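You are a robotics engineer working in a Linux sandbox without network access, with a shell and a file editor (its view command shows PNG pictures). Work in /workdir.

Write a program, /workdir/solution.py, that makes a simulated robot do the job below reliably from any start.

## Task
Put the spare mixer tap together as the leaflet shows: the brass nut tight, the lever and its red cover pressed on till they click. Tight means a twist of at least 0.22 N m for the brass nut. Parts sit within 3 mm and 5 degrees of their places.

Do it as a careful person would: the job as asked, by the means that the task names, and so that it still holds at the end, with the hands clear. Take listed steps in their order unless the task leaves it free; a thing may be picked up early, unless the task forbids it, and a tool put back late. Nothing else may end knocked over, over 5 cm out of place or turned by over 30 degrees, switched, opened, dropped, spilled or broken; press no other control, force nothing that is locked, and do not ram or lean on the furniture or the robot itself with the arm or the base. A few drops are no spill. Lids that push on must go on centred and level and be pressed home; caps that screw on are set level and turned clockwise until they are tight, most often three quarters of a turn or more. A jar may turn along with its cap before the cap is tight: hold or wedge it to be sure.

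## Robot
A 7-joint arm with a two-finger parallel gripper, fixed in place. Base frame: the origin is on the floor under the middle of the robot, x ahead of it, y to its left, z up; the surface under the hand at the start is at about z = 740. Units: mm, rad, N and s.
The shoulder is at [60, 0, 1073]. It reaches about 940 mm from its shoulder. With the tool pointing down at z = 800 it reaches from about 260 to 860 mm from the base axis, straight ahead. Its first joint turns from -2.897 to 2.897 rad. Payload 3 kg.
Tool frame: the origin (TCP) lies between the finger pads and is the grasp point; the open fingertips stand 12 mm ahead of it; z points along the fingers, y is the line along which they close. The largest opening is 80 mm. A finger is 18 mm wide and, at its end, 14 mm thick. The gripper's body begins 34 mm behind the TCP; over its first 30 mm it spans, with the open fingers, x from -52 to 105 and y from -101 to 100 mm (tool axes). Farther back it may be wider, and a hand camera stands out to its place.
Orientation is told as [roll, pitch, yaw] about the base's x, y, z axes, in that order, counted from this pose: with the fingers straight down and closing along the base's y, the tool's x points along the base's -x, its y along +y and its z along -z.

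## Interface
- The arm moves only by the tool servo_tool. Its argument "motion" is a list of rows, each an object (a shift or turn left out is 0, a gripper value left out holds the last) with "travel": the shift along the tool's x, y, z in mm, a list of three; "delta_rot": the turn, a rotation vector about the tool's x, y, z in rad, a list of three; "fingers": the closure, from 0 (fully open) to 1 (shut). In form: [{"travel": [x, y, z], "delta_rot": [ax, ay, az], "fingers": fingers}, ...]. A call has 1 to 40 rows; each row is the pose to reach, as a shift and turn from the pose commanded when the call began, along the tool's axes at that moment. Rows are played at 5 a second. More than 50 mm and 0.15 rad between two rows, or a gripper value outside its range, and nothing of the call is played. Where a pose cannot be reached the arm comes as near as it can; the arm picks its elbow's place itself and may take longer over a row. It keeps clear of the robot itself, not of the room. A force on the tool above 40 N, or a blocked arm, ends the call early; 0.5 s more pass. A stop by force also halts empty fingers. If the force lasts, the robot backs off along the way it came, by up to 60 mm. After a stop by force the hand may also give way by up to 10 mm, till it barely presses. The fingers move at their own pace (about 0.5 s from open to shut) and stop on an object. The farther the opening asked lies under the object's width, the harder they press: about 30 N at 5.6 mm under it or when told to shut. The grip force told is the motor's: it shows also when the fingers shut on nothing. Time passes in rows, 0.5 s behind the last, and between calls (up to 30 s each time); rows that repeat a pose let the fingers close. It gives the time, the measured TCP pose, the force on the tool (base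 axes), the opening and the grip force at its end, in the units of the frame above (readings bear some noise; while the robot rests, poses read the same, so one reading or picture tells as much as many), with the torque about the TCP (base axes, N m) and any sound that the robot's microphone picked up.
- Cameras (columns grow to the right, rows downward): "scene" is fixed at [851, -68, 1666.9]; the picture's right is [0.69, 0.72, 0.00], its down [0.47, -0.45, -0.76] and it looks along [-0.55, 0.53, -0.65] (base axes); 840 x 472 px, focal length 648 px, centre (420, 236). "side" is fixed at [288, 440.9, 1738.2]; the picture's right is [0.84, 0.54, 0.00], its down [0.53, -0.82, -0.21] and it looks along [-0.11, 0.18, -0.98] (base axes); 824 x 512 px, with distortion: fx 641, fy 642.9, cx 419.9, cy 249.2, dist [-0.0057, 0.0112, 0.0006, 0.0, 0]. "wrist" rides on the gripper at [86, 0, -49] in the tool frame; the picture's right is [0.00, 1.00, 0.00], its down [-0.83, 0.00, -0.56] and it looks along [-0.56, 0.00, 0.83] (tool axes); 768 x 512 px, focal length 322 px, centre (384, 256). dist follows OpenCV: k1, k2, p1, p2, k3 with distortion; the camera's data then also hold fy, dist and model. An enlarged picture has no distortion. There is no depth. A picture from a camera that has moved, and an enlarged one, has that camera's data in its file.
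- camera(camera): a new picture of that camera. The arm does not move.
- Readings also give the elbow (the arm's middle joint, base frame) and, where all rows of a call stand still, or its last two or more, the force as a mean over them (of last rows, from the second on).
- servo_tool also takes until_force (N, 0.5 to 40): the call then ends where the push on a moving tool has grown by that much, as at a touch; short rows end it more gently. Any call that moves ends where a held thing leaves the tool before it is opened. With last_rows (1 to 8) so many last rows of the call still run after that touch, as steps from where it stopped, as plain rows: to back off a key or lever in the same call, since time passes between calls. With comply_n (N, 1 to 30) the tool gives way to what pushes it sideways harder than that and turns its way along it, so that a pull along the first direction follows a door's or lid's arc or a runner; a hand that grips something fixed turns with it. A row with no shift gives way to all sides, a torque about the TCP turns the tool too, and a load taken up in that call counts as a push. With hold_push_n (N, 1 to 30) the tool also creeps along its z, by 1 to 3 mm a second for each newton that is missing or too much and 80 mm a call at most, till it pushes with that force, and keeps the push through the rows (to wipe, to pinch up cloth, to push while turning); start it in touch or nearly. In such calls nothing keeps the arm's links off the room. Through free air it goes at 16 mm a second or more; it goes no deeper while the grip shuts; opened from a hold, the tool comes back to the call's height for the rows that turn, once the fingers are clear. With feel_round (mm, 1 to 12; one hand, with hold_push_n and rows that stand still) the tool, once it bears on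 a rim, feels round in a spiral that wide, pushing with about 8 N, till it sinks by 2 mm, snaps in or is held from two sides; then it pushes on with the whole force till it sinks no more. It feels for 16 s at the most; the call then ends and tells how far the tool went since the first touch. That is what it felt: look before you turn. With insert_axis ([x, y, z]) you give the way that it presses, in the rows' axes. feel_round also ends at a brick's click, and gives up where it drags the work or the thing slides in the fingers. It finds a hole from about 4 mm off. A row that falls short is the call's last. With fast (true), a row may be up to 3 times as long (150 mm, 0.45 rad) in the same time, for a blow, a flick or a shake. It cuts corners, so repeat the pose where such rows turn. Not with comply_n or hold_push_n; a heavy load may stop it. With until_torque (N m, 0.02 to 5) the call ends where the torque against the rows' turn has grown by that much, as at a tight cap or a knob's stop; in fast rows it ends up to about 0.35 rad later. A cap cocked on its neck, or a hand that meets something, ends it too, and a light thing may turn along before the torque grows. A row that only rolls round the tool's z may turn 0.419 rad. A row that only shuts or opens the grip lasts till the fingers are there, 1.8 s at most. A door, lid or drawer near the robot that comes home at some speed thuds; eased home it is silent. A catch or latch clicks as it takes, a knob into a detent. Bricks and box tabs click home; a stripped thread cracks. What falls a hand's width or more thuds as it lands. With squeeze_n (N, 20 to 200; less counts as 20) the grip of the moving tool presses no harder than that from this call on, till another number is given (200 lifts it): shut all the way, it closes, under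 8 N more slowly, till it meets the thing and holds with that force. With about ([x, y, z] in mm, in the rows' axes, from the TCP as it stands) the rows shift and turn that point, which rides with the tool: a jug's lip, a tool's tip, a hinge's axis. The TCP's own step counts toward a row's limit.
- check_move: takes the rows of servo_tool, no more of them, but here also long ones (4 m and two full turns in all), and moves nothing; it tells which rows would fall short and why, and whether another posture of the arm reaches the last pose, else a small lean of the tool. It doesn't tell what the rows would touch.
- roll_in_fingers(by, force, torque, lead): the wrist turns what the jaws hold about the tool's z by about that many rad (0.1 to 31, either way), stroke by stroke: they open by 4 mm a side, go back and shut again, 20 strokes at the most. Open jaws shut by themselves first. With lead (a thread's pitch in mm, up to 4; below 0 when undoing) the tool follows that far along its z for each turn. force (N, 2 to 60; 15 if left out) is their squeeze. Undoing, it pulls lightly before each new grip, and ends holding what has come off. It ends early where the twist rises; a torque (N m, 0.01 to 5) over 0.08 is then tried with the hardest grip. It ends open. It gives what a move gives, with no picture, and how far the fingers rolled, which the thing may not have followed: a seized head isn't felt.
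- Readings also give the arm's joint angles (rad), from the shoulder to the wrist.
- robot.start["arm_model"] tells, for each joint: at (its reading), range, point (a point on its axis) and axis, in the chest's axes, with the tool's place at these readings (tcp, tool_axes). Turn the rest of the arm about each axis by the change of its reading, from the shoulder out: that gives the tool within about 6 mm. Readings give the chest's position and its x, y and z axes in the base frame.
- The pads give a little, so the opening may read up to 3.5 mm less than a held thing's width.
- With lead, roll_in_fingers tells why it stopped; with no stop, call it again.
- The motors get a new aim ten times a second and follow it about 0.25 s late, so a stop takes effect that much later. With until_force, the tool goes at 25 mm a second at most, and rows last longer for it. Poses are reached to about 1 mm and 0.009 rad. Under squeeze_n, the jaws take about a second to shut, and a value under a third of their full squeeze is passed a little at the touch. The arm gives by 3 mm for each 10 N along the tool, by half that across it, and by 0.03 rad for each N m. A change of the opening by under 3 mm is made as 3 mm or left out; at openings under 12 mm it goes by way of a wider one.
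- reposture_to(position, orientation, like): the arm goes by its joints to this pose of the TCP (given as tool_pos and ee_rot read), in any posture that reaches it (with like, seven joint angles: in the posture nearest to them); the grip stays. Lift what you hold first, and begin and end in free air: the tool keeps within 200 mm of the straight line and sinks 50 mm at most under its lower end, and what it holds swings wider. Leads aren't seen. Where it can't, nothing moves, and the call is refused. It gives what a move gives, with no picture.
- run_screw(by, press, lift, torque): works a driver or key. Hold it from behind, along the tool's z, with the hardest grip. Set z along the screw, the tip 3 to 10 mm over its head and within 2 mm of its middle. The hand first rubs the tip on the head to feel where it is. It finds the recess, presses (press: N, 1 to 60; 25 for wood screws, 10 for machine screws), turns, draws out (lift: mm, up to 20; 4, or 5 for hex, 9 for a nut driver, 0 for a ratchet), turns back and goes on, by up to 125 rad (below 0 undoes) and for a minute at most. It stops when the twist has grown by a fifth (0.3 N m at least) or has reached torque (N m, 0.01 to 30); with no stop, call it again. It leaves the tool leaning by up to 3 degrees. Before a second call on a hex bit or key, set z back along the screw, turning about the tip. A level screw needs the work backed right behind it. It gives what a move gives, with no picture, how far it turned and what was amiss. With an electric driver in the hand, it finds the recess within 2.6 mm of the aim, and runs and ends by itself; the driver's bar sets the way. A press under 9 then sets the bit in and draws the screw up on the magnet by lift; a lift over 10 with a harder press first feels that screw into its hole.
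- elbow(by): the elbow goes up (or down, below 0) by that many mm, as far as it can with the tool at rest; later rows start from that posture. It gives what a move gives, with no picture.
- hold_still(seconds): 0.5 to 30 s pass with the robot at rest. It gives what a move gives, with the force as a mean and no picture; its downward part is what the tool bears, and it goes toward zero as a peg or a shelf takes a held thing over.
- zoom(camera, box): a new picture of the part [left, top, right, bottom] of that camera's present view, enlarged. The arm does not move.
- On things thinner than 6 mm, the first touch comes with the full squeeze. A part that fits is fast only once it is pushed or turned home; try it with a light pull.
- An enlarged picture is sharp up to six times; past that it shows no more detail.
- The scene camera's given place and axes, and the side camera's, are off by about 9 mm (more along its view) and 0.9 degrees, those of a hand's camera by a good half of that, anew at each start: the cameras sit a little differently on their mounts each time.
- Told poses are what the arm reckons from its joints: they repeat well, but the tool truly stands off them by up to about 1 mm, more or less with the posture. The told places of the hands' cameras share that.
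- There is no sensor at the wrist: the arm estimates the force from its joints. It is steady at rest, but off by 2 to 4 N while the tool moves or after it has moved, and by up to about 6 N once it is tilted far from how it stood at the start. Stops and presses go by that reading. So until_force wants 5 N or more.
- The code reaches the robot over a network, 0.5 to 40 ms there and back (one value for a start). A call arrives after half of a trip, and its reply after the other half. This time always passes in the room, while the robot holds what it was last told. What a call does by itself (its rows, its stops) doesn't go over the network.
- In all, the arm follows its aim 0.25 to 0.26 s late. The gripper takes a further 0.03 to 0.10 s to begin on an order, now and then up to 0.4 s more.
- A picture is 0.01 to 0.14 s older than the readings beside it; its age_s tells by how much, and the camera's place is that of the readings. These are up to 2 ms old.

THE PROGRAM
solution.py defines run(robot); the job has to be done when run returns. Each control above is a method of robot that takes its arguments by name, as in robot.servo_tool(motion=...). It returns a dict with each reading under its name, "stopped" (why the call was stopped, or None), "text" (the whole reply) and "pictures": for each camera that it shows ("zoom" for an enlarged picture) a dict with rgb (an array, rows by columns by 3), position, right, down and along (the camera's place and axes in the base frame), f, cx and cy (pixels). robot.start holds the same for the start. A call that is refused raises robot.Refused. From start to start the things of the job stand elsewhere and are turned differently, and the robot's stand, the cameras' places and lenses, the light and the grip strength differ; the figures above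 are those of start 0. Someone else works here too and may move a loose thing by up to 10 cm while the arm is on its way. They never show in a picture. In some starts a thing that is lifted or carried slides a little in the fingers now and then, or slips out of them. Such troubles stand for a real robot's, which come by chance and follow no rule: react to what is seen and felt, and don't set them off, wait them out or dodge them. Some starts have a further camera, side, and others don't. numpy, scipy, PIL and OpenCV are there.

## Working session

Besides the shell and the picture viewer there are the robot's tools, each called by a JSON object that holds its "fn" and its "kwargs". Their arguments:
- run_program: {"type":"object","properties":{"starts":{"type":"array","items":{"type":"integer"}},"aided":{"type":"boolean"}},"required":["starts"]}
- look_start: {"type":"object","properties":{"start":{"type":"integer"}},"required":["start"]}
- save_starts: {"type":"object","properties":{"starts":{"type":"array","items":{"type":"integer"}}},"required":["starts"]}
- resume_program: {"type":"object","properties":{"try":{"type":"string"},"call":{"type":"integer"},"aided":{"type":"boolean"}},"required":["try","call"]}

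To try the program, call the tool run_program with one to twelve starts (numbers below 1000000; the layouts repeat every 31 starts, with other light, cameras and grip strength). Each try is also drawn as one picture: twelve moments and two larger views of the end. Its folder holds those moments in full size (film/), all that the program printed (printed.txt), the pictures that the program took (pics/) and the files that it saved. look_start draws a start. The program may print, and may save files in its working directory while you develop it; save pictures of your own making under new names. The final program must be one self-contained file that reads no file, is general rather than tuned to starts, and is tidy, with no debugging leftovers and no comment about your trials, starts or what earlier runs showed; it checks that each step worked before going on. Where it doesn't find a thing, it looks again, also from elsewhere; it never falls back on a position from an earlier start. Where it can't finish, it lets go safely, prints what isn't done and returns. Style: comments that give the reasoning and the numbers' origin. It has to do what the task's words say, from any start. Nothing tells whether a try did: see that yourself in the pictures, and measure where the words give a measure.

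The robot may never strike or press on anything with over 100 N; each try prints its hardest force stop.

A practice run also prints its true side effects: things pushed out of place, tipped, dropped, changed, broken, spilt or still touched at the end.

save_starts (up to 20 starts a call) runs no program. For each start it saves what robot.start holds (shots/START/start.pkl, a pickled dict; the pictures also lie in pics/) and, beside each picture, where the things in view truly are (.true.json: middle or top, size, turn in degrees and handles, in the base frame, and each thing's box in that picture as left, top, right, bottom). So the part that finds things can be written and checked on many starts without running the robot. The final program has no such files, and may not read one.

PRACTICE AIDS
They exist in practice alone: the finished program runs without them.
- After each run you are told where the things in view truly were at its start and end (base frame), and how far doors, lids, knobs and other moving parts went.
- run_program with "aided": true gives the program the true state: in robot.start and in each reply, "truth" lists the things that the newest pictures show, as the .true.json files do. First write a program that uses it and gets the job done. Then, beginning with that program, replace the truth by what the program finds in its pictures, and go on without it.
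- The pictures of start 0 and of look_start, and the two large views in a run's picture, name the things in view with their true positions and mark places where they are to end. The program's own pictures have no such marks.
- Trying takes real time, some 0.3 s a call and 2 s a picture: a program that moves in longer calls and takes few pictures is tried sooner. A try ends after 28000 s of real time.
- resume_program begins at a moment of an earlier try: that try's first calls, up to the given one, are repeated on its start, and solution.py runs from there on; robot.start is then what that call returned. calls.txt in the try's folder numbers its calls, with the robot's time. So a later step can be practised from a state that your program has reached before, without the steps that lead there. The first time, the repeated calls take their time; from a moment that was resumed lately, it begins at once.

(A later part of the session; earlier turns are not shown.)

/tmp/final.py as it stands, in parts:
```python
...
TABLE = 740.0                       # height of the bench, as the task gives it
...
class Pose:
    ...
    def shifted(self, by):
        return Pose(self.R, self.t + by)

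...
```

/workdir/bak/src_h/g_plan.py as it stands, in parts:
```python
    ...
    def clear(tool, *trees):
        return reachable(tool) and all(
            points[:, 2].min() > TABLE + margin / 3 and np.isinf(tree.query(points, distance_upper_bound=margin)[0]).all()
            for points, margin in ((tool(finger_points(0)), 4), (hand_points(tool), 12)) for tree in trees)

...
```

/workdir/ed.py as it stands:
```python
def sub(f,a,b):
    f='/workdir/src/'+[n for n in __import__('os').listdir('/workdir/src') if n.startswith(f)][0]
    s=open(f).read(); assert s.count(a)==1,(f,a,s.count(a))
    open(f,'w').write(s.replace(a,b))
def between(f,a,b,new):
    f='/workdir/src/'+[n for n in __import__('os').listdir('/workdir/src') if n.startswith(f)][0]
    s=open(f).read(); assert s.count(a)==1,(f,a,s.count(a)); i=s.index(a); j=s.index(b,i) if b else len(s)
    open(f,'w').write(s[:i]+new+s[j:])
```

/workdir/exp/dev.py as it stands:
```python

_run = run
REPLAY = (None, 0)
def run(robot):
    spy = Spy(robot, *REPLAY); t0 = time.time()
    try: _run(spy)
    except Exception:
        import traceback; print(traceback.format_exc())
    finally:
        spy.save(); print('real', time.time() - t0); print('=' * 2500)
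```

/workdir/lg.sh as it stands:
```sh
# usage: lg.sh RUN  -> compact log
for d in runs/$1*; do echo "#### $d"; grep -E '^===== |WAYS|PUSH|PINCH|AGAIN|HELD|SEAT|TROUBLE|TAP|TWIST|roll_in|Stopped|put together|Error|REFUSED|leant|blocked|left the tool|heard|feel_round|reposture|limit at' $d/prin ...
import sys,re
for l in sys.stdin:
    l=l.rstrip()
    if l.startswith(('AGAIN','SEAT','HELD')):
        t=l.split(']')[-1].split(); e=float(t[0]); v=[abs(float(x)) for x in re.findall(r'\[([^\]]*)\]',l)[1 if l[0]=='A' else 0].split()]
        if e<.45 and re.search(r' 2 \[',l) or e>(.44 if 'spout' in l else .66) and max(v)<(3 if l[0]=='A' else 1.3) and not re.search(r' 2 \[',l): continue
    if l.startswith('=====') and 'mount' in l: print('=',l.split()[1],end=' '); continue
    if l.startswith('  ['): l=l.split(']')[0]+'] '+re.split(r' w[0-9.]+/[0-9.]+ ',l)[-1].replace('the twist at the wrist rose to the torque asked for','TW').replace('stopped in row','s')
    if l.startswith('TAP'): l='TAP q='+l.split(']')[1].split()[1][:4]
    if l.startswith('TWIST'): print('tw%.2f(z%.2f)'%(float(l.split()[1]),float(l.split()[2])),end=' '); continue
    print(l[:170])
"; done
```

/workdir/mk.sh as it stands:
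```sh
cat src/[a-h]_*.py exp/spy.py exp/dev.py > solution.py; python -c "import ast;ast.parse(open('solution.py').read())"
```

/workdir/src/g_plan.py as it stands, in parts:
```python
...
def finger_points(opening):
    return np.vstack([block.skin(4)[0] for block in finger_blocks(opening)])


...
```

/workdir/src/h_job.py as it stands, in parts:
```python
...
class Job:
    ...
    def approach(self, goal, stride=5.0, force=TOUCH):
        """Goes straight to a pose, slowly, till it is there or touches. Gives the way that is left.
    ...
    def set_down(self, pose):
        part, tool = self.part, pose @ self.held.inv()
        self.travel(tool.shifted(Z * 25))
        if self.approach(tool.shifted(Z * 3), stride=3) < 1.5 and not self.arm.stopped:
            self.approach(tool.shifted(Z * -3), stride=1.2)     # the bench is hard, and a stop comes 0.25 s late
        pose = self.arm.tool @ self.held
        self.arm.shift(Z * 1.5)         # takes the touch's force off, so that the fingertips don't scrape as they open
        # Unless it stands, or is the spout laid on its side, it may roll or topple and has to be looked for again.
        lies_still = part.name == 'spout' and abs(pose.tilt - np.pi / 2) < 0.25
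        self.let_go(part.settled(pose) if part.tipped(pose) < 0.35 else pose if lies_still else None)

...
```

```bash
cd /workdir && cat > /tmp/e.py <<'EOF'
import sys; sys.path.insert(0,'/workdir')
from ed import *
sub('h','''        if self.approach(tool.shifted(Z * 3), stride=3) < 1.5 and not self.arm.stopped:
            self.approach(tool.shifted(Z * -3), stride=1.2)     # the bench is hard, and a stop comes 0.25 s late
''','''        # The bench is hard and a stop comes 0.25 s late. So the part lands slowly, and the fingertips stay clear.
        spare = min(3.0, tool(finger_points(self.grasp.opening))[:, 2].min() - TABLE - 1.1)
        if self.approach(tool.shifted(Z * 3), stride=3) < 1.5 and not self.arm.stopped:
            self.approach(tool.shifted(Z * -spare), stride=1.2)
''')
EOF
python /tmp/e.py; grep -h -o "the hardest at [0-9]* N" -r runs/*/*.txt 2>/dev/null | sort | uniq -c; grep -l "passed its limit" runs/0[34]*/printed.txt | head -30;  grep -h "passed its limit" runs/0{39,40,41}*/printed.txt | cut -c1-200; cat src/e_arm.py
```

```text
      2 the hardest at 40 N
      1 the hardest at 52 N
     47 the hardest at 58 N
runs/031_start157/printed.txt
runs/033_start168/printed.txt
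runs/040_start59/printed.txt
runs/042_start2/printed.txt
  [72] t133.6 3 squeeze_n=60 [120.0 600.0 773.0] [0.0 -0.005 2.492] F[1.1 -1.2 0.9] T[0.15 0.07 -0.03] w55.0/43.1 stopped in row 1: the force on the tool passed its limit at 40 N (the readings are fro
  [193] t388.2 2 until_force=6.0 [234.9 425.6 753.1] [0.0 0.004 1.182] F[-0.5 -1.9 -0.2] T[0.09 -0.16 0.01] w70.8/0.0 stopped in row 2: the force on the tool passed its limit at 40 N (the readings are


# --------------------------------------------------------------------------------------------------- arm

SHOULDER = np.array([60.0, 0.0, 1073.0])
MAST = np.array([-164.0, 170.0, 0.0])       # the camera mast on the robot's own stand, measured with the hand camera
LEFTMOST = 2.06                             # the bearing at which the forearm comes up against the mast


def bearing(place):
    return heading(place - SHOULDER)


def swing_of(pose):
    """The hand's turn against the arm's plane. Joint 7 allows -2.08 to 3.65 rad of it."""
    upright = turn_onto(pose.axis, -Z) @ pose.R
    return wrap(heading(-upright[:, 0]) - bearing(pose.t) - 0.785) + 0.785


def hand_pose(place, swing=0.0, lean=(0, 0, 0)):
    return Pose(turn(lean) @ fingers_down(bearing(place) + swing), place)


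def wrist_of(pose):
    """The wrist joint's place, the way that the arm points, the tool's lean that way and the forearm's dip.

    By the arm model the wrist lies 207 behind the TCP and 88 off the tool's axis. The two links are 326.6 and
    392.8 long, and the forearm's end dips 0.21 rad more than the line from elbow to wrist.
    """
    flange = pose.t - 207 * pose.axis
    out = level(bearing(flange))
    lean = np.arctan2(pose.axis @ out, -pose.axis[2])
    wrist = flange - 88 * (np.cos(lean) * out + np.sin(lean) * Z)
    span = np.linalg.norm(wrist - SHOULDER)
    bend = np.arccos(min(1.0, (span ** 2 + 392.8 ** 2 - 326.6 ** 2) / (2 * span * 392.8)))
    return wrist, out, lean, bend - np.arcsin((wrist - SHOULDER)[2] / span) + 0.21


def reachable(pose):
    """Whether the arm takes this pose with its elbow up.

    It is straight at a span of 719. Joint 6 lets the tool point 0.58 rad above the forearm.
    """
    wrist, out, lean, dip = wrist_of(pose)
    span = np.linalg.norm(wrist - SHOULDER)
    if not 270 < span < 716 or abs(pose.axis @ np.cross(Z, out)) > span / 1100 or heading(out) > LEFTMOST:
        return False
    return dip + lean - np.pi / 2 < 0.45 and -1.8 < swing_of(pose) < 3.35


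def poses_between(start, goal, stride, spin):
    """Rows from one pose to another that speed up and slow down gently and keep joint 7 within its range.

    Long ways bend round the robot.
    """
    leans = [turn_of(turn_onto(-Z, p.axis)) for p in (start, goal)]
    yaw, arc = bearing(start.t) + swing_of(start), wrap(bearing(goal.t) - bearing(start.t))
    yaw_change = arc + swing_of(goal) - swing_of(start)
    arc *= np.linalg.norm(goal.t - start.t) > 150
    first, last = start.t - SHOULDER, turn(Z * -arc) @ (goal.t - SHOULDER)
    length = np.hypot(np.linalg.norm(last - first), arc * max(np.linalg.norm(p[:2]) for p in (first, last)))
    rows = max(length / stride, (abs(yaw_change) + np.linalg.norm(leans[1] - leans[0])) / spin)
    speeds = np.ones(int(np.ceil(rows + 1e-6)))
    if rows > 2:
        speeds = np.r_[0.4, speeds[1:], 0.6, 0.25]
    return [Pose(turn(leans[0] + s * (leans[1] - leans[0])) @ fingers_down(yaw + s * yaw_change),
                 SHOULDER + turn(Z * s * arc) @ (first + s * (last - first))) for s in np.cumsum(speeds) / speeds.sum()]


class Arm:
    """The robot's calls, in terms of poses in the base frame."""

    def __init__(self, robot):
        self.robot = robot
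        self.mount = MOUNT
        self.bench = None
        self.clicked = False
        self.note(robot.start)

    def note(self, reply):
        self.reply = reply
        self.tool = Pose(Rotation.from_euler('xyz', reply['ee_rot']).as_matrix() @ fingers_down(0), reply['tool_pos'])
        self.opening = reply['gripper_width']
        self.force = np.array(reply['wrist_force'])
        self.stopped = reply['stopped']
        self.clicked |= any(word in str(reply.get('heard')) for word in ('click', 'snap'))

    def play(self, poses, opening=None, **options):
        """Moves through the poses. True if nothing stopped the move."""
        grip = {} if opening is None else {'fingers': float(np.clip(1 - opening / 80, 0, 1))}
        while poses:
            steps = [self.tool.inv() @ p for p in poses[:40]]
            count = next((k for k, s in enumerate(steps) if np.linalg.norm(turn_of(s.R)) > 2.9), len(steps))
            rows = [dict(travel=s.t.tolist(), delta_rot=turn_of(s.R).tolist(), **grip) for s in steps[:count]]
            self.note(self.robot.servo_tool(motion=rows, **options))
            if self.stopped or np.linalg.norm(poses[count - 1].t - self.tool.t) > 12:
                return False
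            poses = poses[count:]
        return True

    def go(self, *goals, stride=42.0, spin=0.125, **options):
        poses = [self.tool]
        for goal in goals:
            poses += poses_between(poses[-1], goal, stride, spin)
        done = self.play(poses[1:] + poses[-1:], **options)
        print('      miss', self.tool.t - goal.t, turn_of(self.tool.R @ goal.R.T) * 1000)  #DBG
        return done

    def shift(self, by, **options):
        return self.go(self.tool.shifted(np.array(by, float)), **options)

    def settle(self, goal, within=0.4, **options):
        """A move ends up to a millimetre off; a few small moves take that out."""
        for _ in range(4):
            if np.linalg.norm(goal.t - self.tool.t) < within and angle_between(goal.axis, self.tool.axis) < 0.008:
                return
            if not self.go(goal, stride=10, **options):
                return

    def raise_elbow(self, always=False):
        """The elbow drifts sideways from move to move, till the arm would meet itself. This sets it upright."""
        flange = self.tool.t - 207 * self.tool.axis
        if always or abs((self.reply['elbow'] - SHOULDER) @ level(bearing(flange) + np.pi / 2)) > 50:
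            self.note(self.robot.elbow(by=400))

    def leave_mast(self):
        """A forearm that is behind the mast can't swing past it. The hand goes round it on the shoulder's side.

        The hand is 107 wide from its axis and the mast 22; a height of 1210 clears the shoulder.
        """
        elbow = np.array(self.reply['elbow'])
        if bearing(self.tool.t) > 1.5 and np.cross(level(heading(self.tool.t - elbow)), MAST - elbow)[2] < 70:
            self.go(hand_pose(MAST - X * 165 + Z * 1180))
            self.play([Pose(self.tool.R, MAST + level(angle) * 165 + Z * 1210) for angle in np.arange(3.2, 6.3, 0.2)])
            self.go(hand_pose(SHOULDER * X + level(1.2) * 450 + Z * 1120))

    def unwind(self):
        """Turns joint 7 back to the middle of its range."""
        by = self.reply['joint angles'][6] + 0.785
        angles = np.linspace(0, by, int(abs(by) / 0.13) + 2)[1:]
        self.play([Pose(turn(Z * angle) @ self.tool.R, self.tool.t) for angle in np.r_[angles, by]])

    def wind(self, steps):
        """Turns the hand clockwise in steps of 0.055 rad. Gives the torque against it after each, in N m."""
        start, torques = self.tool, []
        for step in range(1, steps + 1):
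            self.play([Pose(turn(Z * -0.055 * step) @ start.R, start.t)])
            torques.append(self.reply['wrist_torque'][2])
        return torques

    def grip(self, opening, rows=3, **options):
        self.play([self.tool] * rows, opening, **options)

    def picture(self, box):
        """The box (left, top, right, bottom) of the hand camera's view, enlarged."""
        reply = self.robot.zoom(camera='wrist', box=[int(round(b)) for b in box])
        return dict(reply['pictures']['zoom'], tool=self.tool)

    def look(self, box):
        return View(self.picture(box), self.bench, self.mount, self.opening)

    def look_at(self, points, margin):
        """An enlarged view that holds the points with a margin in mm round them."""
        lens = self.robot.start['pictures']['wrist']
        size = np.array(lens['rgb'].shape[1::-1])
        q = (self.tool @ self.mount).inv()(points).reshape(-1, 3)
        depth = np.maximum(q[:, 2:], 30)
        low = np.clip(size / 2 + lens['f'] * ((q[:, :2] - margin) / depth).min(0), 0, size)
        high = np.clip(size / 2 + lens['f'] * ((q[:, :2] + margin) / depth).max(0), 0, size)
        half = size / 2 * np.clip(((high - low) / size).max(), 1 / 6, 1)       # sharp up to six times
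        middle = np.clip((low + high) / 2, half, size - half)
        return self.look(np.r_[middle - half, middle + half])
```

```bash
cd /workdir && sh mk.sh && mkdir -p bak/src_m && cp src/*.py bak/src_m/
```

```text
(no output)
```

{"fn": "run_program", "kwargs": {"starts": [255,256,257,258,259,260,261,262,263,264]}}

```text
start 255: the program ran to its end; ended at 606 s after 296 calls; force stops 0; side effects: none; picture: runs/043_start255/film.png
truly, at the start (base frame, mm): base seal middle [310.0, 495.0, 762.0], turned -32.0 degrees; plinth ring middle [724.0, 373.0, 747.0], turned 129.0 degrees; slip ring middle [358.0, 571.0, 762.0], turned -32.0 degrees; swivel spout middle [246.0, 581.0, 786.0], turned 76.0 degrees; slip ring middle [406.0, 647.0, 762.0], turned -32.0 degrees; tap cartridge middle [562.0, 193.0, 774.0], turned -18.0 degrees; dome cover middle [650.0, 454.0, 758.0], turned -67.0 degrees; brass nut middle [580.0, 565.0, 748.0], turned 67.0 degrees; spare tap lever middle [568.0, 352.0, 758.0], turned 116.0 degrees; screw cover middle [772.0, 465.0, 746.0], turned 113.0 degrees; tap parts board middle [320.0, 595.0, 766.0], turned -32.0 degrees
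truly, at the end (base frame, mm): base seal middle [458.0, 487.0, 754.0], turned -135.0 degrees; plinth ring middle [458.0, 487.0, 764.0], turned 150.0 degrees; slip ring middle [459.0, 486.0, 774.0], turned -169.0 degrees; swivel spout middle [406.0, 539.0, 819.0], turned -45.0 degrees; slip ring middle [458.0, 487.0, 835.0], turned 162.0 degrees; tap cartridge middle [458.0, 487.0, 859.0], turned 10.0 degrees; dome cover middle [458.0, 487.0, 856.0], turned -53.0 degrees; brass nut middle [458.0, 486.0, 855.0], turned 37.0 degrees; spare tap lever middle [431.0, 513.0, 895.0], turned -45.0 degrees; screw cover middle [458.0, 487.0, 908.0], turned 133.0 degrees; tap parts board middle [320.0, 595.0, 766.0], turned -32.0 degrees; tap leaflet middle [684.0, 712.0, 873.0], turned -45.0 degrees
===========================================================================================================================================================================================================================================================================================================================================================================================================================================================================================================================================================================================================================================================================================================================================================================================================================================================================================================================================================================================================================================================================================================================================================================================================================================================================================================================================================================================================================================================================================================================================================================================================================================================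========================================================================================================================================================================================================================================================================================================================================================================================================================================================================================================================================================================================================================================================================================================================================================================================================================================================================================================================================

start 256: the program ran to its end; ended at 534 s after 271 calls; force stops 0; side effects: none; picture: runs/043_start256/film.png
truly, at the start (base frame, mm): base seal middle [57.0, 564.0, 762.0], turned 7.0 degrees; plinth ring middle [188.0, 516.0, 747.0], turned -81.0 degrees; slip ring middle [46.0, 654.0, 762.0], turned 7.0 degrees; swivel spout middle [-120.0, 689.0, 773.0], turned -85.0 degrees; slip ring middle [35.0, 743.0, 762.0], turned 7.0 degrees; tap cartridge middle [389.0, 628.0, 774.0], turned 129.0 degrees; dome cover middle [386.0, 530.0, 758.0], turned -126.0 degrees; brass nut middle [302.0, 733.0, 748.0], turned -108.0 degrees; spare tap lever middle [270.0, 534.0, 758.0], turned 92.0 degrees; screw cover middle [292.0, 795.0, 746.0], turned 94.0 degrees
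truly, at the end (base frame, mm): base seal middle [180.0, 668.0, 754.0], turned 0.0 degrees; plinth ring middle [180.0, 668.0, 764.0], turned -76.0 degrees; slip ring middle [180.0, 668.0, 774.0], turned 26.0 degrees; swivel spout middle [106.0, 668.0, 819.0], turned 0.0 degrees; slip ring middle [180.0, 668.0, 835.0], turned -177.0 degrees; tap cartridge middle [180.0, 668.0, 859.0], turned 148.0 degrees; dome cover middle [180.0, 667.0, 856.0], turned -107.0 degrees; brass nut middle [180.0, 668.0, 855.0], turned -124.0 degrees; spare tap lever middle [142.0, 667.0, 895.0], turned 1.0 degrees; screw cover middle [180.0, 668.0, 908.0], turned 99.0 degrees; tap parts board middle [1.0, 648.0, 766.0], turned 7.0 degrees; tap leaflet middle [118.0, 952.0, 873.0], turned 1.0 degrees
======================================================================================================================================================================================================================================================================================================================================================================================================================================================================================================================================================================================================================================================================================================================================================================================================================================================================================================================================================================================================================================================================================================================================================================================================================================================================================================================================================================================================================================================================================================================================================================================================================================================================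=============================================================================================================================================================================================================================================================================================================================================================================================================================================================================================================================================================================================================================================================================================================================================================================================================================================================================================================================

start 257: the program ran to its end; ended at 1122 s after 499 calls; force stops 0; side effects: none; picture: runs/043_start257/film.png
truly, at the start (base frame, mm): base seal middle [26.0, 540.0, 762.0], turned -7.0 degrees; plinth ring middle [355.0, 762.0, 747.0], turned 138.0 degrees; slip ring middle [37.0, 629.0, 762.0], turned -7.0 degrees; swivel spout middle [-54.0, 624.0, 797.0], turned -97.0 degrees; slip ring middle [48.0, 719.0, 762.0], turned -7.0 degrees; tap cartridge middle [147.0, 704.0, 774.0], turned -174.0 degrees; dome cover middle [258.0, 765.0, 758.0], turned -64.0 degrees; brass nut middle [200.0, 472.0, 748.0], turned -168.0 degrees; spare tap lever middle [459.0, 633.0, 758.0], turned 97.0 degrees; screw cover middle [540.0, 727.0, 746.0], turned -26.0 degrees; tap parts board middle [-8.0, 635.0, 766.0], turned -7.0 degrees
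truly, at the end (base frame, mm): base seal middle [230.0, 618.0, 754.0], turned -134.0 degrees; plinth ring middle [230.0, 618.0, 764.0], turned 125.0 degrees; slip ring middle [231.0, 618.0, 774.0], turned -93.0 degrees; swivel spout middle [156.0, 617.0, 819.0], turned 1.0 degrees; slip ring middle [230.0, 618.0, 835.0], turned -73.0 degrees; tap cartridge middle [230.0, 618.0, 859.0], turned -9.0 degrees; dome cover middle [230.0, 618.0, 856.0], turned -42.0 degrees; brass nut middle [230.0, 618.0, 855.0], turned 170.0 degrees; spare tap lever middle [193.0, 617.0, 895.0], turned 1.0 degrees; screw cover middle [230.0, 618.0, 908.0], turned -6.0 degrees; tap leaflet middle [230.0, 937.0, 873.0], turned 0.0 degrees; tap parts board middle [-7.0, 635.0, 766.0], turned -7.0 degrees
====================================================================================================================================================================================================================================================================================================================================================================================================================================================================================================================================================================================================================================================================================================================================================================================================================================================================================================================================================================================================================================================================================================================================================================================================================================================================================================================================================================================================================================================================================================================================================================================================================================================================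===============================================================================================================================================================================================================================================================================================================================================================================================================================================================================================================================================================================================================================================================================================================================================================================================================================================================================================================================

start 258: the program ran to its end; ended at 678 s after 321 calls; force stops 0; side effects: none; picture: runs/043_start258/film.png
truly, at the start (base frame, mm): base seal middle [97.0, 583.0, 762.0], turned -9.0 degrees; plinth ring middle [479.0, 673.0, 747.0], turned 3.0 degrees; slip ring middle [110.0, 672.0, 762.0], turned -9.0 degrees; swivel spout middle [-19.0, 625.0, 779.0], turned 74.0 degrees; slip ring middle [123.0, 761.0, 762.0], turned -9.0 degrees; tap cartridge middle [274.0, 832.0, 774.0], turned -85.0 degrees; dome cover middle [382.0, 734.0, 758.0], turned -157.0 degrees; brass nut middle [601.0, 562.0, 748.0], turned -6.0 degrees; spare tap lever middle [255.0, 539.0, 758.0], turned -43.0 degrees; screw cover middle [201.0, 837.0, 746.0], turned -63.0 degrees; rail knob middle [-95.0, 628.0, 752.0], turned 0.0 degrees; rail knob middle [-155.0, 628.0,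 752.0], turned 0.0 degrees; cutlery pot middle [-125.0, 723.0, 787.0], turned 0.0 degrees; tap parts board middle [66.0, 679.0, 766.0], turned -9.0 degrees
truly, at the end (base frame, mm): base seal middle [279.0, 668.0, 754.0], turned -23.0 degrees; plinth ring middle [280.0, 668.0, 764.0], turned 46.0 degrees; slip ring middle [281.0, 667.0, 774.0], turned -71.0 degrees; swivel spout middle [206.0, 668.0, 819.0], turned 0.0 degrees; slip ring middle [280.0, 668.0, 835.0], turned 169.0 degrees; tap cartridge middle [280.0, 668.0, 859.0], turned -84.0 degrees; dome cover middle [280.0, 668.0, 856.0], turned -152.0 degrees; brass nut middle [280.0, 668.0, 855.0], turned 0.0 degrees; spare tap lever middle [243.0, 667.0, 895.0], turned 1.0 degrees; screw cover middle [280.0, 668.0, 908.0], turned 148.0 degrees; tap parts board middle [66.0, 679.0, 766.0], turned -9.0 degrees; tap leaflet middle [280.0, 987.0, 873.0], turned 0.0 degrees
========================================================================================================================================================================================================================================================================================================================================================================================================================================================================================================================================================================================================================================================================================================================================================================================================================================================================================================================================================================================================================================================================================================================================================================================================================================================================================================================================================================================================================================================================================================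===========================================================================================================================================================================================================================================================================================================================================================================================================================================================================================================================================================================================================================================================================================================================================================================================================================================================================================================================================================================================================================================================================================

start 259: the program ran to its end; ended at 563 s after 284 calls; force stops 0; side effects: none; picture: runs/043_start259/film.png
truly, at the start (base frame, mm): base seal middle [351.0, 474.0, 762.0], turned -48.0 degrees; plinth ring middle [795.0, 196.0, 747.0], turned -152.0 degrees; slip ring middle [418.0, 534.0, 762.0], turned -48.0 degrees; swivel spout middle [293.0, 601.0, 779.0], turned 29.0 degrees; slip ring middle [485.0, 594.0, 762.0], turned -48.0 degrees; tap cartridge middle [412.0, 327.0, 774.0], turned -123.0 degrees; dome cover middle [646.0, 356.0, 758.0], turned -142.0 degrees; brass nut middle [492.0, 271.0, 748.0], turned 104.0 degrees; spare tap lever middle [742.0, 317.0, 758.0], turned 62.0 degrees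; screw cover middle [606.0, 461.0, 746.0], turned 143.0 degrees; rail knob middle [235.0, 653.0, 752.0], turned -45.0 degrees; rail knob middle [193.0, 695.0, 752.0], turned -45.0 degrees
truly, at the end (base frame, mm): base seal middle [529.0, 415.0, 754.0], turned -73.0 degrees; plinth ring middle [529.0, 415.0, 764.0], turned -125.0 degrees; slip ring middle [529.0, 415.0, 774.0], turned -81.0 degrees; swivel spout middle [477.0, 469.0, 819.0], turned -46.0 degrees; slip ring middle [529.0, 416.0, 835.0], turned 144.0 degrees; tap cartridge middle [529.0, 416.0, 859.0], turned -127.0 degrees; dome cover middle [529.0, 416.0, 856.0], turned -123.0 degrees; brass nut middle [529.0, 416.0, 855.0], turned 97.0 degrees; spare tap lever middle [502.0, 442.0, 895.0], turned -45.0 degrees; screw cover middle [529.0, 416.0, 908.0], turned 147.0 degrees; tap leaflet middle [681.0, 660.0, 873.0], turned -50.0 degrees; tap parts board middle [388.0, 568.0, 766.0], turned -48.0 degrees
============================================================================================================================================================================================================================================================================================================================================================================================================================================================================================================================================================================================================================================================================================================================================================================================================================================================================================================================================================================================================================================================================================================================================================================================================================================================================================================================================================================================================================================================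=======================================================================================================================================================================================================================================================================================================================================================================================================================================================================================================================================================================================================================================================================================================================================================================================================================================================================================================================================================================================================================================================================================================================================

start 260: the program ran to its end; ended at 860 s after 406 calls; force stops 0; side effects: none; picture: runs/043_start260/film.png
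truly, at the start (base frame, mm): base seal middle [-2.0, 526.0, 762.0], turned -8.0 degrees; plinth ring middle [331.0, 434.0, 747.0], turned -31.0 degrees; slip ring middle [11.0, 615.0, 762.0], turned -8.0 degrees; swivel spout middle [-155.0, 545.0, 760.0], turned 122.0 degrees; slip ring middle [23.0, 704.0, 762.0], turned -8.0 degrees; tap cartridge middle [242.0, 730.0, 774.0], turned -107.0 degrees; dome cover middle [486.0, 596.0, 758.0], turned 133.0 degrees; brass nut middle [335.0, 606.0, 748.0], turned 152.0 degrees; spare tap lever middle [180.0, 508.0, 758.0], turned 16.0 degrees; screw cover middle [324.0, 777.0, 746.0], turned -19.0 degrees
truly, at the end (base frame, mm): base seal middle [180.0, 618.0, 754.0], turned -22.0 degrees; plinth ring middle [180.0, 618.0, 764.0], turned -17.0 degrees; slip ring middle [181.0, 618.0, 774.0], turned -26.0 degrees; swivel spout middle [106.0, 618.0, 819.0], turned 0.0 degrees; slip ring middle [180.0, 618.0, 835.0], turned 176.0 degrees; tap cartridge middle [180.0, 618.0, 859.0], turned -126.0 degrees; dome cover middle [180.0, 618.0, 856.0], turned 160.0 degrees; brass nut middle [180.0, 618.0, 855.0], turned 114.0 degrees; spare tap lever middle [142.0, 617.0, 895.0], turned 1.0 degrees; screw cover middle [180.0, 618.0, 908.0], turned -32.0 degrees; tap leaflet middle [60.0, 888.0, 873.0], turned 3.0 degrees; tap parts board middle [-36.0, 620.0, 766.0], turned -9.0 degrees
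================================================================================================================================================================================================================================================================================================================================================================================================================================================================================================================================================================================================================================================================================================================================================================================================================================================================================================================================================================================================================================================================================================================================================================================================================================================================================================================================================================================================================================================================================================================================================================================================================================================================================================================================================================================================================================================================================================================================================================================================================================================================================================================================================================================================================================================================================================================================================================================================================================================================================================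===================================================================================================

start 261: the program ran to its end; ended at 696 s after 338 calls; force stops 0; side effects: none; picture: runs/043_start261/film.png
truly, at the start (base frame, mm): base seal middle [285.0, 604.0, 762.0], turned -55.0 degrees; plinth ring middle [591.0, 466.0, 747.0], turned -125.0 degrees; slip ring middle [358.0, 656.0, 762.0], turned -55.0 degrees; swivel spout middle [300.0, 847.0, 760.0], turned -135.0 degrees; slip ring middle [432.0, 708.0, 762.0], turned -55.0 degrees; tap cartridge middle [691.0, 270.0, 774.0], turned 14.0 degrees; dome cover middle [408.0, 335.0, 758.0], turned -34.0 degrees; brass nut middle [553.0, 573.0, 748.0], turned 130.0 degrees; spare tap lever middle [752.0, 358.0, 758.0], turned -5.0 degrees; screw cover middle [432.0, 260.0, 746.0], turned -38.0 degrees
truly, at the end (base frame, mm): base seal middle [459.0, 487.0, 754.0], turned -66.0 degrees; plinth ring middle [458.0, 486.0, 764.0], turned -112.0 degrees; slip ring middle [458.0, 487.0, 774.0], turned -72.0 degrees; swivel spout middle [406.0, 539.0, 819.0], turned -45.0 degrees; slip ring middle [458.0, 487.0, 835.0], turned -64.0 degrees; tap cartridge middle [458.0, 486.0, 859.0], turned 43.0 degrees; dome cover middle [458.0, 486.0, 856.0], turned -28.0 degrees; brass nut middle [458.0, 486.0, 855.0], turned 86.0 degrees; spare tap lever middle [431.0, 513.0, 895.0], turned -44.0 degrees; screw cover middle [458.0, 486.0, 908.0], turned -24.0 degrees; tap leaflet middle [684.0, 712.0, 873.0], turned -45.0 degrees; tap parts board middle [333.0, 693.0, 766.0], turned -55.0 degrees
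================================================================================================================================================================================================================================================================================================================================================================================================================================================================================================================================================================================================================================================================================================================================================================================================================================================================================================================================================================================================================================================================================================================================================================================================================================================================================================================================================================================================================================================================================================================================================================================================================================================================================================================================================================================================================================================================================================================================================================================================================================================================================================================================================================================================================================================================================================================================================================================================================================================================================================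===================================================================================================

start 262: the program ran to its end; ended at 541 s after 277 calls; force stops 0; side effects: none; picture: runs/043_start262/film.png
truly, at the start (base frame, mm): base seal middle [565.0, 104.0, 762.0], turned -93.0 degrees; plinth ring middle [732.0, -128.0, 747.0], turned 90.0 degrees; slip ring middle [655.0, 100.0, 762.0], turned -93.0 degrees; swivel spout middle [699.0, 236.0, 779.0], turned -145.0 degrees; slip ring middle [745.0, 95.0, 762.0], turned -93.0 degrees; tap cartridge middle [603.0, -300.0, 774.0], turned -113.0 degrees; dome cover middle [751.0, 0.0, 758.0], turned 87.0 degrees; brass nut middle [693.0, -291.0, 748.0], turned -61.0 degrees; spare tap lever middle [902.0, -250.0, 758.0], turned 153.0 degrees; screw cover middle [511.0, -120.0, 746.0], turned 170.0 degrees; tap parts board middle [657.0, 145.0, 766.0], turned -93.0 degrees
truly, at the end (base frame, mm): base seal middle [618.0, -29.0, 754.0], turned -112.0 degrees; plinth ring middle [618.0, -30.0, 764.0], turned 94.0 degrees; slip ring middle [618.0, -30.0, 774.0], turned -50.0 degrees; swivel spout middle [618.0, 44.0, 819.0], turned -90.0 degrees; slip ring middle [618.0, -29.0, 835.0], turned -134.0 degrees; tap cartridge middle [618.0, -30.0, 859.0], turned -85.0 degrees; dome cover middle [617.0, -30.0, 856.0], turned 114.0 degrees; brass nut middle [618.0, -30.0, 855.0], turned -61.0 degrees; spare tap lever middle [617.0, 8.0, 895.0], turned -89.0 degrees; screw cover middle [618.0, -30.0, 908.0], turned -178.0 degrees; tap parts board middle [657.0, 145.0, 766.0], turned -93.0 degrees; tap leaflet middle [927.0, 40.0, 873.0], turned -89.0 degrees
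================================================================================================================================================================================================================================================================================================================================================================================================================================================================================================================================================================================================================================================================================================================================================================================================================================================================================================================================================================================================================================================================================================================================================================================================================================================================================================================================================================================================================================================================================================================================================================================================================================================================================================================================================================================================================================================================================================================================================================================================================================================================================================================================================================================================================================================================================================================================================================================================================================================================================================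===================================================================================================

start 263: the program ran to its end; ended at 571 s after 293 calls; force stops 0; side effects: none; picture: runs/043_start263/film.png
truly, at the start (base frame, mm): base seal middle [433.0, 482.0, 762.0], turned -43.0 degrees; plinth ring middle [699.0, 257.0, 747.0], turned 125.0 degrees; slip ring middle [494.0, 548.0, 762.0], turned -43.0 degrees; swivel spout middle [428.0, 331.0, 771.0], turned -65.0 degrees; slip ring middle [556.0, 614.0, 762.0], turned -43.0 degrees; tap cartridge middle [632.0, 471.0, 774.0], turned -133.0 degrees; dome cover middle [611.0, 133.0, 758.0], turned -101.0 degrees; brass nut middle [719.0, 378.0, 748.0], turned -67.0 degrees; spare tap lever middle [842.0, 205.0, 758.0], turned 52.0 degrees; screw cover middle [721.0, 465.0, 746.0], turned -46.0 degrees; rail knob middle [271.0, 617.0, 752.0], turned -45.0 degrees
truly, at the end (base frame, mm): base seal middle [564.0, 381.0, 754.0], turned -69.0 degrees; plinth ring middle [564.0, 380.0, 764.0], turned 139.0 degrees; slip ring middle [565.0, 380.0, 774.0], turned -59.0 degrees; swivel spout middle [512.0, 433.0, 819.0], turned -45.0 degrees; slip ring middle [565.0, 381.0, 835.0], turned -58.0 degrees; tap cartridge middle [564.0, 381.0, 859.0], turned 76.0 degrees; dome cover middle [564.0, 381.0, 856.0], turned -80.0 degrees; brass nut middle [564.0, 380.0, 855.0], turned -86.0 degrees; spare tap lever middle [537.0, 407.0, 895.0], turned -44.0 degrees; screw cover middle [564.0, 381.0, 908.0], turned -47.0 degrees; tap parts board middle [461.0, 579.0, 766.0], turned -43.0 degrees; tap leaflet middle [790.0, 606.0, 873.0], turned -45.0 degrees
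================================================================================================================================================================================================================================================================================================================================================================================================================================================================================================================================================================================================================================================================================================================================================================================================================================================================================================================================================================================================================================================================================================================================================================================================================================================================================================================================================================================================================================================================================================================================================================================================================================================================================================================================================================================================================================================================================================================================================================================================================================================================================================================================================================================================================================================================================================================================================================================================================================================================================================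===================================================================================================

start 264: the program ran to its end; ended at 684 s after 332 calls; force stops 0; side effects: none; picture: runs/043_start264/film.png
truly, at the start (base frame, mm): base seal middle [345.0, 502.0, 762.0], turned -43.0 degrees; plinth ring middle [668.0, 498.0, 747.0], turned 116.0 degrees; slip ring middle [406.0, 569.0, 762.0], turned -43.0 degrees; swivel spout middle [329.0, 617.0, 797.0], turned -133.0 degrees; slip ring middle [467.0, 635.0, 762.0], turned -43.0 degrees; tap cartridge middle [584.0, 642.0, 774.0], turned -156.0 degrees; dome cover middle [767.0, 291.0, 758.0], turned 72.0 degrees; brass nut middle [423.0, 361.0, 748.0], turned -159.0 degrees; spare tap lever middle [582.0, 351.0, 758.0], turned 65.0 degrees; screw cover middle [685.0, 266.0, 746.0], turned -13.0 degrees
truly, at the end (base frame, mm): base seal middle [529.0, 487.0, 754.0], turned -161.0 degrees; plinth ring middle [529.0, 487.0, 764.0], turned 124.0 degrees; slip ring middle [529.0, 487.0, 774.0], turned -131.0 degrees; swivel spout middle [477.0, 539.0, 819.0], turned -45.0 degrees; slip ring middle [529.0, 487.0, 835.0], turned -50.0 degrees; tap cartridge middle [529.0, 487.0, 859.0], turned -156.0 degrees; dome cover middle [529.0, 487.0, 856.0], turned 95.0 degrees; brass nut middle [529.0, 486.0, 855.0], turned -179.0 degrees; spare tap lever middle [502.0, 513.0, 895.0], turned -45.0 degrees; screw cover middle [529.0, 487.0, 908.0], turned 11.0 degrees; tap parts board middle [373.0, 600.0, 766.0], turned -43.0 degrees; tap leaflet middle [776.0, 668.0, 873.0], turned -46.0 degrees
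================================================================================================================================================================================================================================================================================================================================================================================================================================================================================================================================================================================================================================================================================================================================================================================================================================================================================================================================================================================================================================================================================================================================================================================================================================================================================================================================================================================================================================================================================================================================================================================================================================================================================================================================================================================================================================================================================================================================================================================================================================================================================================================================================================================================================================================================================================================================================================================================================================================================================================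===================================================================================================
```

```bash
cd /workdir; sh lg.sh 043 | grep -v "^SEAT lever\|heard: snap\|fingers rolled: 17\|^TAP" | cut -c1-170
```

```text
#### runs/043_start255
= 0 = 1 = 2 ===== 3 red cover [689.12 117.5  740.  ] [ 0.    0.88 15.87] 33.8
  [185] fingers rolled: 1.536 | strokes: 3 | stopped: TW
= 9 AGAIN red cover [690.24 116.96 740.01] [ 0.9  -0.55  0.01] [-0.  0. -0.] 0.01 0.0
TROUBLE the red cover isn't where it was
WAYS red cover [(1, 0.85, 0.0, [740.0, 46.0, 747.0]), (1, 0.85, 0.0, [740.0, 46.0, 747.0]), (1, 0.74, 3.14, [740.0, 46.0, 744.0]), (1, 0.74, 3.14, [740.0, 46.0, 744.0])]
The tap is put together.
#### runs/043_start256
= 0 = 1 = 2 ===== 3 red cover [530.98 433.34 740.  ] [ 0.27  0.64 15.4 ] 33.8
  [176] fingers rolled: 1.117 | strokes: 3 | stopped: TW
The tap is put together.
#### runs/043_start257
= 0 ===== 1 plinth ring [385.5  455.69 740.11] [ 0.19  0.34 14.06] 74.5
AGAIN plinth ring [353.05 760.46 739.98] [-3.74 -1.93 -0.02] [-0. -0.  0.] 0.06 0.11650485545396805
TROUBLE the plinth ring isn't where it was
WAYS plinth ring [(1, 0.81, 0.01, [301.0, 714.0, 746.0]), (1, 0.81, 0.01, [301.0, 714.0, 746.0]), (1, 0.4, 3.13, [301.0, 714.0, 746.0]), (1, 0.39, 3.13, [301.0, 714.0, 74
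= 1 = 2 ===== 3 red cover [491.72 444.99 740.02] [ 0.01  0.01 15.97] 33.8
= 3 = 4   [135] heard: thud | s 8: the held thing left the tool; the commanded pose is now the measured one
TROUBLE the slip ring slipped in the fingers
WAYS slip ring [(1, 0.95, 0.0, [50.0, 718.0, 765.0]), (1, 0.95, 0.0, [50.0, 718.0, 765.0]), (1, 0.95, 0.0, [50.0, 718.0, 765.0]), (1, 0.95, 0.0, [50.0, 718.0, 765.0])]
  [214] fingers rolled: 1.326 | strokes: 3 | stopped: TW
tw0.54(z-0.16) = 7 = 8   [272] s 16: the held thing left the tool; the commanded pose is now the measured one
TROUBLE the lever slipped in the fingers
WAYS lever [(1, 0.85, 2.78, [260.0, 509.0, 756.0]), (1, 0.78, 2.78, [260.0, 510.0, 756.0]), (1, 0.51, 2.8, [262.0, 511.0, 761.0]), (0, 0.32, 0.29, [266.0, 508.0, 765.0])]
===== 8 lever [277.71 435.35 834.92] [0.43 0.43 1.99] 59
WAYS lever [(1, 0.76, 3.08, [289.0, 497.0, 756.0]), (1, 0.76, 3.08, [289.0, 497.0, 756.0]), (1, 0.76, 3.08, [289.0, 497.0, 756.0]), (0, 0.3, 1.41, [289.0, 496.0, 762.0])]
===== 8 lever [357.63 484.14 821.32] [-0.23  0.23  4.57] 59
WAYS lever [(1, 0.79, 2.76, [312.0, 448.0, 756.0]), (1, 0.78, 2.76, [312.0, 448.0, 757.0]), (1, 0.78, 2.77, [312.0, 448.0, 756.0]), (0, 0.31, 1.73, [310.0, 446.0, 759.0])
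===== 8 lever [334.33 411.72 816.33] [-0.64 -0.37  2.76] 59
WAYS lever [(1, 0.7, 2.76, [293.0, 446.0, 756.0]), (1, 0.41, 3.09, [291.0, 445.0, 755.0]), (0, 0.36, 2.91, [290.0, 444.0, 761.0]), (0, 0.21, 0.39, [306.0, 452.0, 765.0])]
===== 8 lever [304.62 442.13 780.14] [-0.    0.39  1.94] 59
WAYS lever [(1, 0.49, 1.55, [324.0, 406.0, 756.0]), (1, 0.48, 1.55, [324.0, 406.0, 756.0]), (0, 0.25, 2.7, [323.0, 405.0, 769.0]), (0, 0.24, 1.53, [318.0, 400.0, 758.0])]
===== 8 lever [308.84 473.61 751.14] [ 0.84 -3.14  5.76] 59
AGAIN lever [311.64 446.2  762.27] [-0.41  0.58  0.32] [-0.02 -0.02  0.  ] 0.66 0.7756233215332031
WAYS lever [(1, 0.72, 0.0, [294.0, 434.0, 757.0]), (1, 0.72, 0.0, [294.0, 434.0, 757.0]), (0, 0.26, 2.69, [294.0, 434.0, 769.0]), (0, 0.25, 3.0, [297.0, 427.0, 757.0])]
The tap is put together.
#### runs/043_start258
= 0 = 1 AGAIN plinth ring [484.33 676.19 740.01] [5.49 2.35 0.01] [-0.  0. -0.] 0.05 0.08366896957159042
TROUBLE the plinth ring isn't where it was
WAYS plinth ring [(1, 0.75, 0.01, [400.0, 622.0, 746.0]), (1, 0.75, 0.01, [400.0, 622.0, 746.0]), (0, 0.39, 3.13, [400.0, 622.0, 746.0]), (0, 0.37, 3.13, [400.0, 622.0, 7
= 1 = 2 ===== 3 dome cover [430.97 521.52 740.  ] [ 0.39  0.   21.06] 73.4
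===== 3 cartridge [176.62 424.26 740.  ] [ 0.51  0.89 49.53] 39.1
===== 3 red cover [ 24.09 438.53 740.02] [ 0.    0.02 15.97] 33.8
= 3 = 4 = 5 HELD cartridge [0.36 0.03 2.1 ] [-0.02  0.58 -0.01] 0.81
= 6 HELD brass nut [ 1.05 -0.05  2.  ] [ 0.03 -2.04  0.01] 0.8
  [219] fingers rolled: 2.862 | strokes: 4 | stopped: TW
The tap is put together.
#### runs/043_start259
= 0 = 1 = 2 ===== 3 red cover [618.09 157.91 740.1 ] [ 0. -0. 13.] 33.8
  [178] fingers rolled: 3.491 | strokes: 6 | stopped: TW
The tap is put together.
#### runs/043_start260
= 0 = 1 AGAIN plinth ring [332.02 434.5  739.96] [ 0.44 -1.13 -0.04] [-0.  0.  0.] 0.06 0.0
TROUBLE the plinth ring isn't where it was
WAYS plinth ring [(1, 0.8, 0.01, [315.0, 500.0, 746.0]), (1, 0.8, 0.01, [315.0, 500.0, 746.0]), (0, 0.34, 3.13, [314.0, 500.0, 746.0]), (0, 0.33, 3.13, [314.0, 500.0, 746
= 1 = 2 ===== 3 spout [382.77 334.07 767.51] [-63.23  -5.02  42.03] 35.6
===== 3 spout [363.25 466.79 746.66] [ 0.37 -1.37 54.49] 71
===== 3 red cover [536.64 427.11 740.  ] [ 0.18  0.67 15.4 ] 33.8
  [145] s 18: the held thing left the tool; the commanded pose is now the measured one
TROUBLE the red cover slipped in the fingers
WAYS red cover [(1, 0.86, 0.0, [531.0, 492.0, 747.0]), (1, 0.86, 0.0, [531.0, 492.0, 747.0]), (1, 0.76, 3.14, [530.0, 492.0, 745.0]), (1, 0.76, 3.14, [530.0, 492.0, 745.0
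= 3 = 4 = 5   [218] s 5: the held thing left the tool; the commanded pose is now the measured one
TROUBLE the cartridge slipped in the fingers
WAYS cartridge [(1, 0.84, 0.0, [242.0, 726.0, 775.0]), (1, 0.84, 0.0, [242.0, 726.0, 775.0]), (0, 0.28, 3.13, [242.0, 727.0, 773.0]), (0, 0.28, 3.09, [242.0, 727.0, 774.0
= 5 = 6   [265] heard: thud | s 12: the held thing left the tool; the commanded pose is now the measured one
TROUBLE the brass nut slipped in the fingers
WAYS brass nut [(1, 0.9, 0.0, [294.0, 626.0, 748.0]), (1, 0.9, 0.0, [294.0, 626.0, 748.0]), (1, 0.5, 3.14, [294.0, 625.0, 747.0]), (1, 0.5, 3.14, [294.0, 625.0, 747.0])]
  [310] fingers rolled: 1.117 | strokes: 3 | stopped: TW
The tap is put together.
#### runs/043_start261
= 0 = 1 = 2 ===== 3 spout [ 45.72 503.38 770.94] [0.66 4.98 5.34] 71
===== 3 spout [174.34 563.42 746.66] [ 1.24  3.   48.76] 71
AGAIN spout [ 41.26 506.65 774.28] [-4.19  2.24 -2.4 ] [-0.06  0.06 -0.05] 0.42 0.8602926731109619
TROUBLE the spout lies 9 mm from where it was
===== 3 spout [171.28 425.43 746.66] [ 0.54  1.31 48.49] 71
  [108] s 38: the held thing left the tool; the commanded pose is now the measured one
TROUBLE the spout slipped in the fingers
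WAYS spout [(1, 0.67, 0.28, [160.0, 452.0, 769.0]), (1, 0.67, 0.27, [160.0, 452.0, 769.0]), (1, 0.65, 0.27, [160.0, 452.0, 769.0]), (0, 0.26, 0.45, [163.0, 457.0, 791.0])
===== 3 slip ring [560.06 331.59 742.11] [ 0.31  0.24 12.06] 72.2
===== 3 lever [724.54 104.62 740.  ] [ 0.39  0.   19.06] 59
  [235] fingers rolled: 1.117 | strokes: 3 | stopped: TW
The tap is put together.
#### runs/043_start262
= 0 = 1 = 2 ===== 3 lever [ 503.84 -407.83  741.63] [-0.23 -0.23 28.43] 59
AGAIN lever [ 868.49 -234.45  740.17] [1.57 0.06 0.17] [ 0.    0.   -0.02] 0.65 0.8920945525169373
  [174] fingers rolled: 1.1 | strokes: 3 | stopped: TW
tw0.48(z0.07) = 7 = 8 AGAIN lever [ 507.11 -409.03  740.12] [ 3.53 -1.02  0.12] [-0.   -0.    0.14] 0.67 0.8224239349365234
TROUBLE the lever lies 8 mm from where it was
The tap is put together.
#### runs/043_start263
= 0 = 1 = 2 ===== 3 red cover [700.    -2.46 740.07] [ 0.1   0.37 14.1 ] 33.8
===== 3 lever [670.21 279.37 740.  ] [-59.63   0.    32.62] 33.8
  [191] fingers rolled: 1.117 | strokes: 3 | stopped: TW
The tap is put together.
#### runs/043_start264
= 0 = 1 = 2 ===== 3 slip ring [473.45 201.65 740.1 ] [-0. -0. 13.] 72.2
===== 3 cartridge [667.17 125.46 740.  ] [ 0.45  0.59 48.24] 39.1
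TROUBLE the cartridge slipped in the fingers
= 3   [119] heard: thud | s 14: the held thing left the tool; the commanded pose is now the measured one
TROUBLE the spout slipped in the fingers
WAYS spout [(1, 0.59, 1.54, [395.0, 650.0, 771.0]), (1, 0.59, 1.54, [395.0, 651.0, 770.0]), (1, 0.58, 1.58, [395.0, 651.0, 770.0]), (0, 0.2, 1.61, [410.0, 637.0, 771.0])]
===== 3 spout [284.96 334.18 746.66] [ 0.37  1.37 54.49] 71
  [232] fingers rolled: 3.595 | strokes: 4 | stopped: TW
The tap is put together.
```

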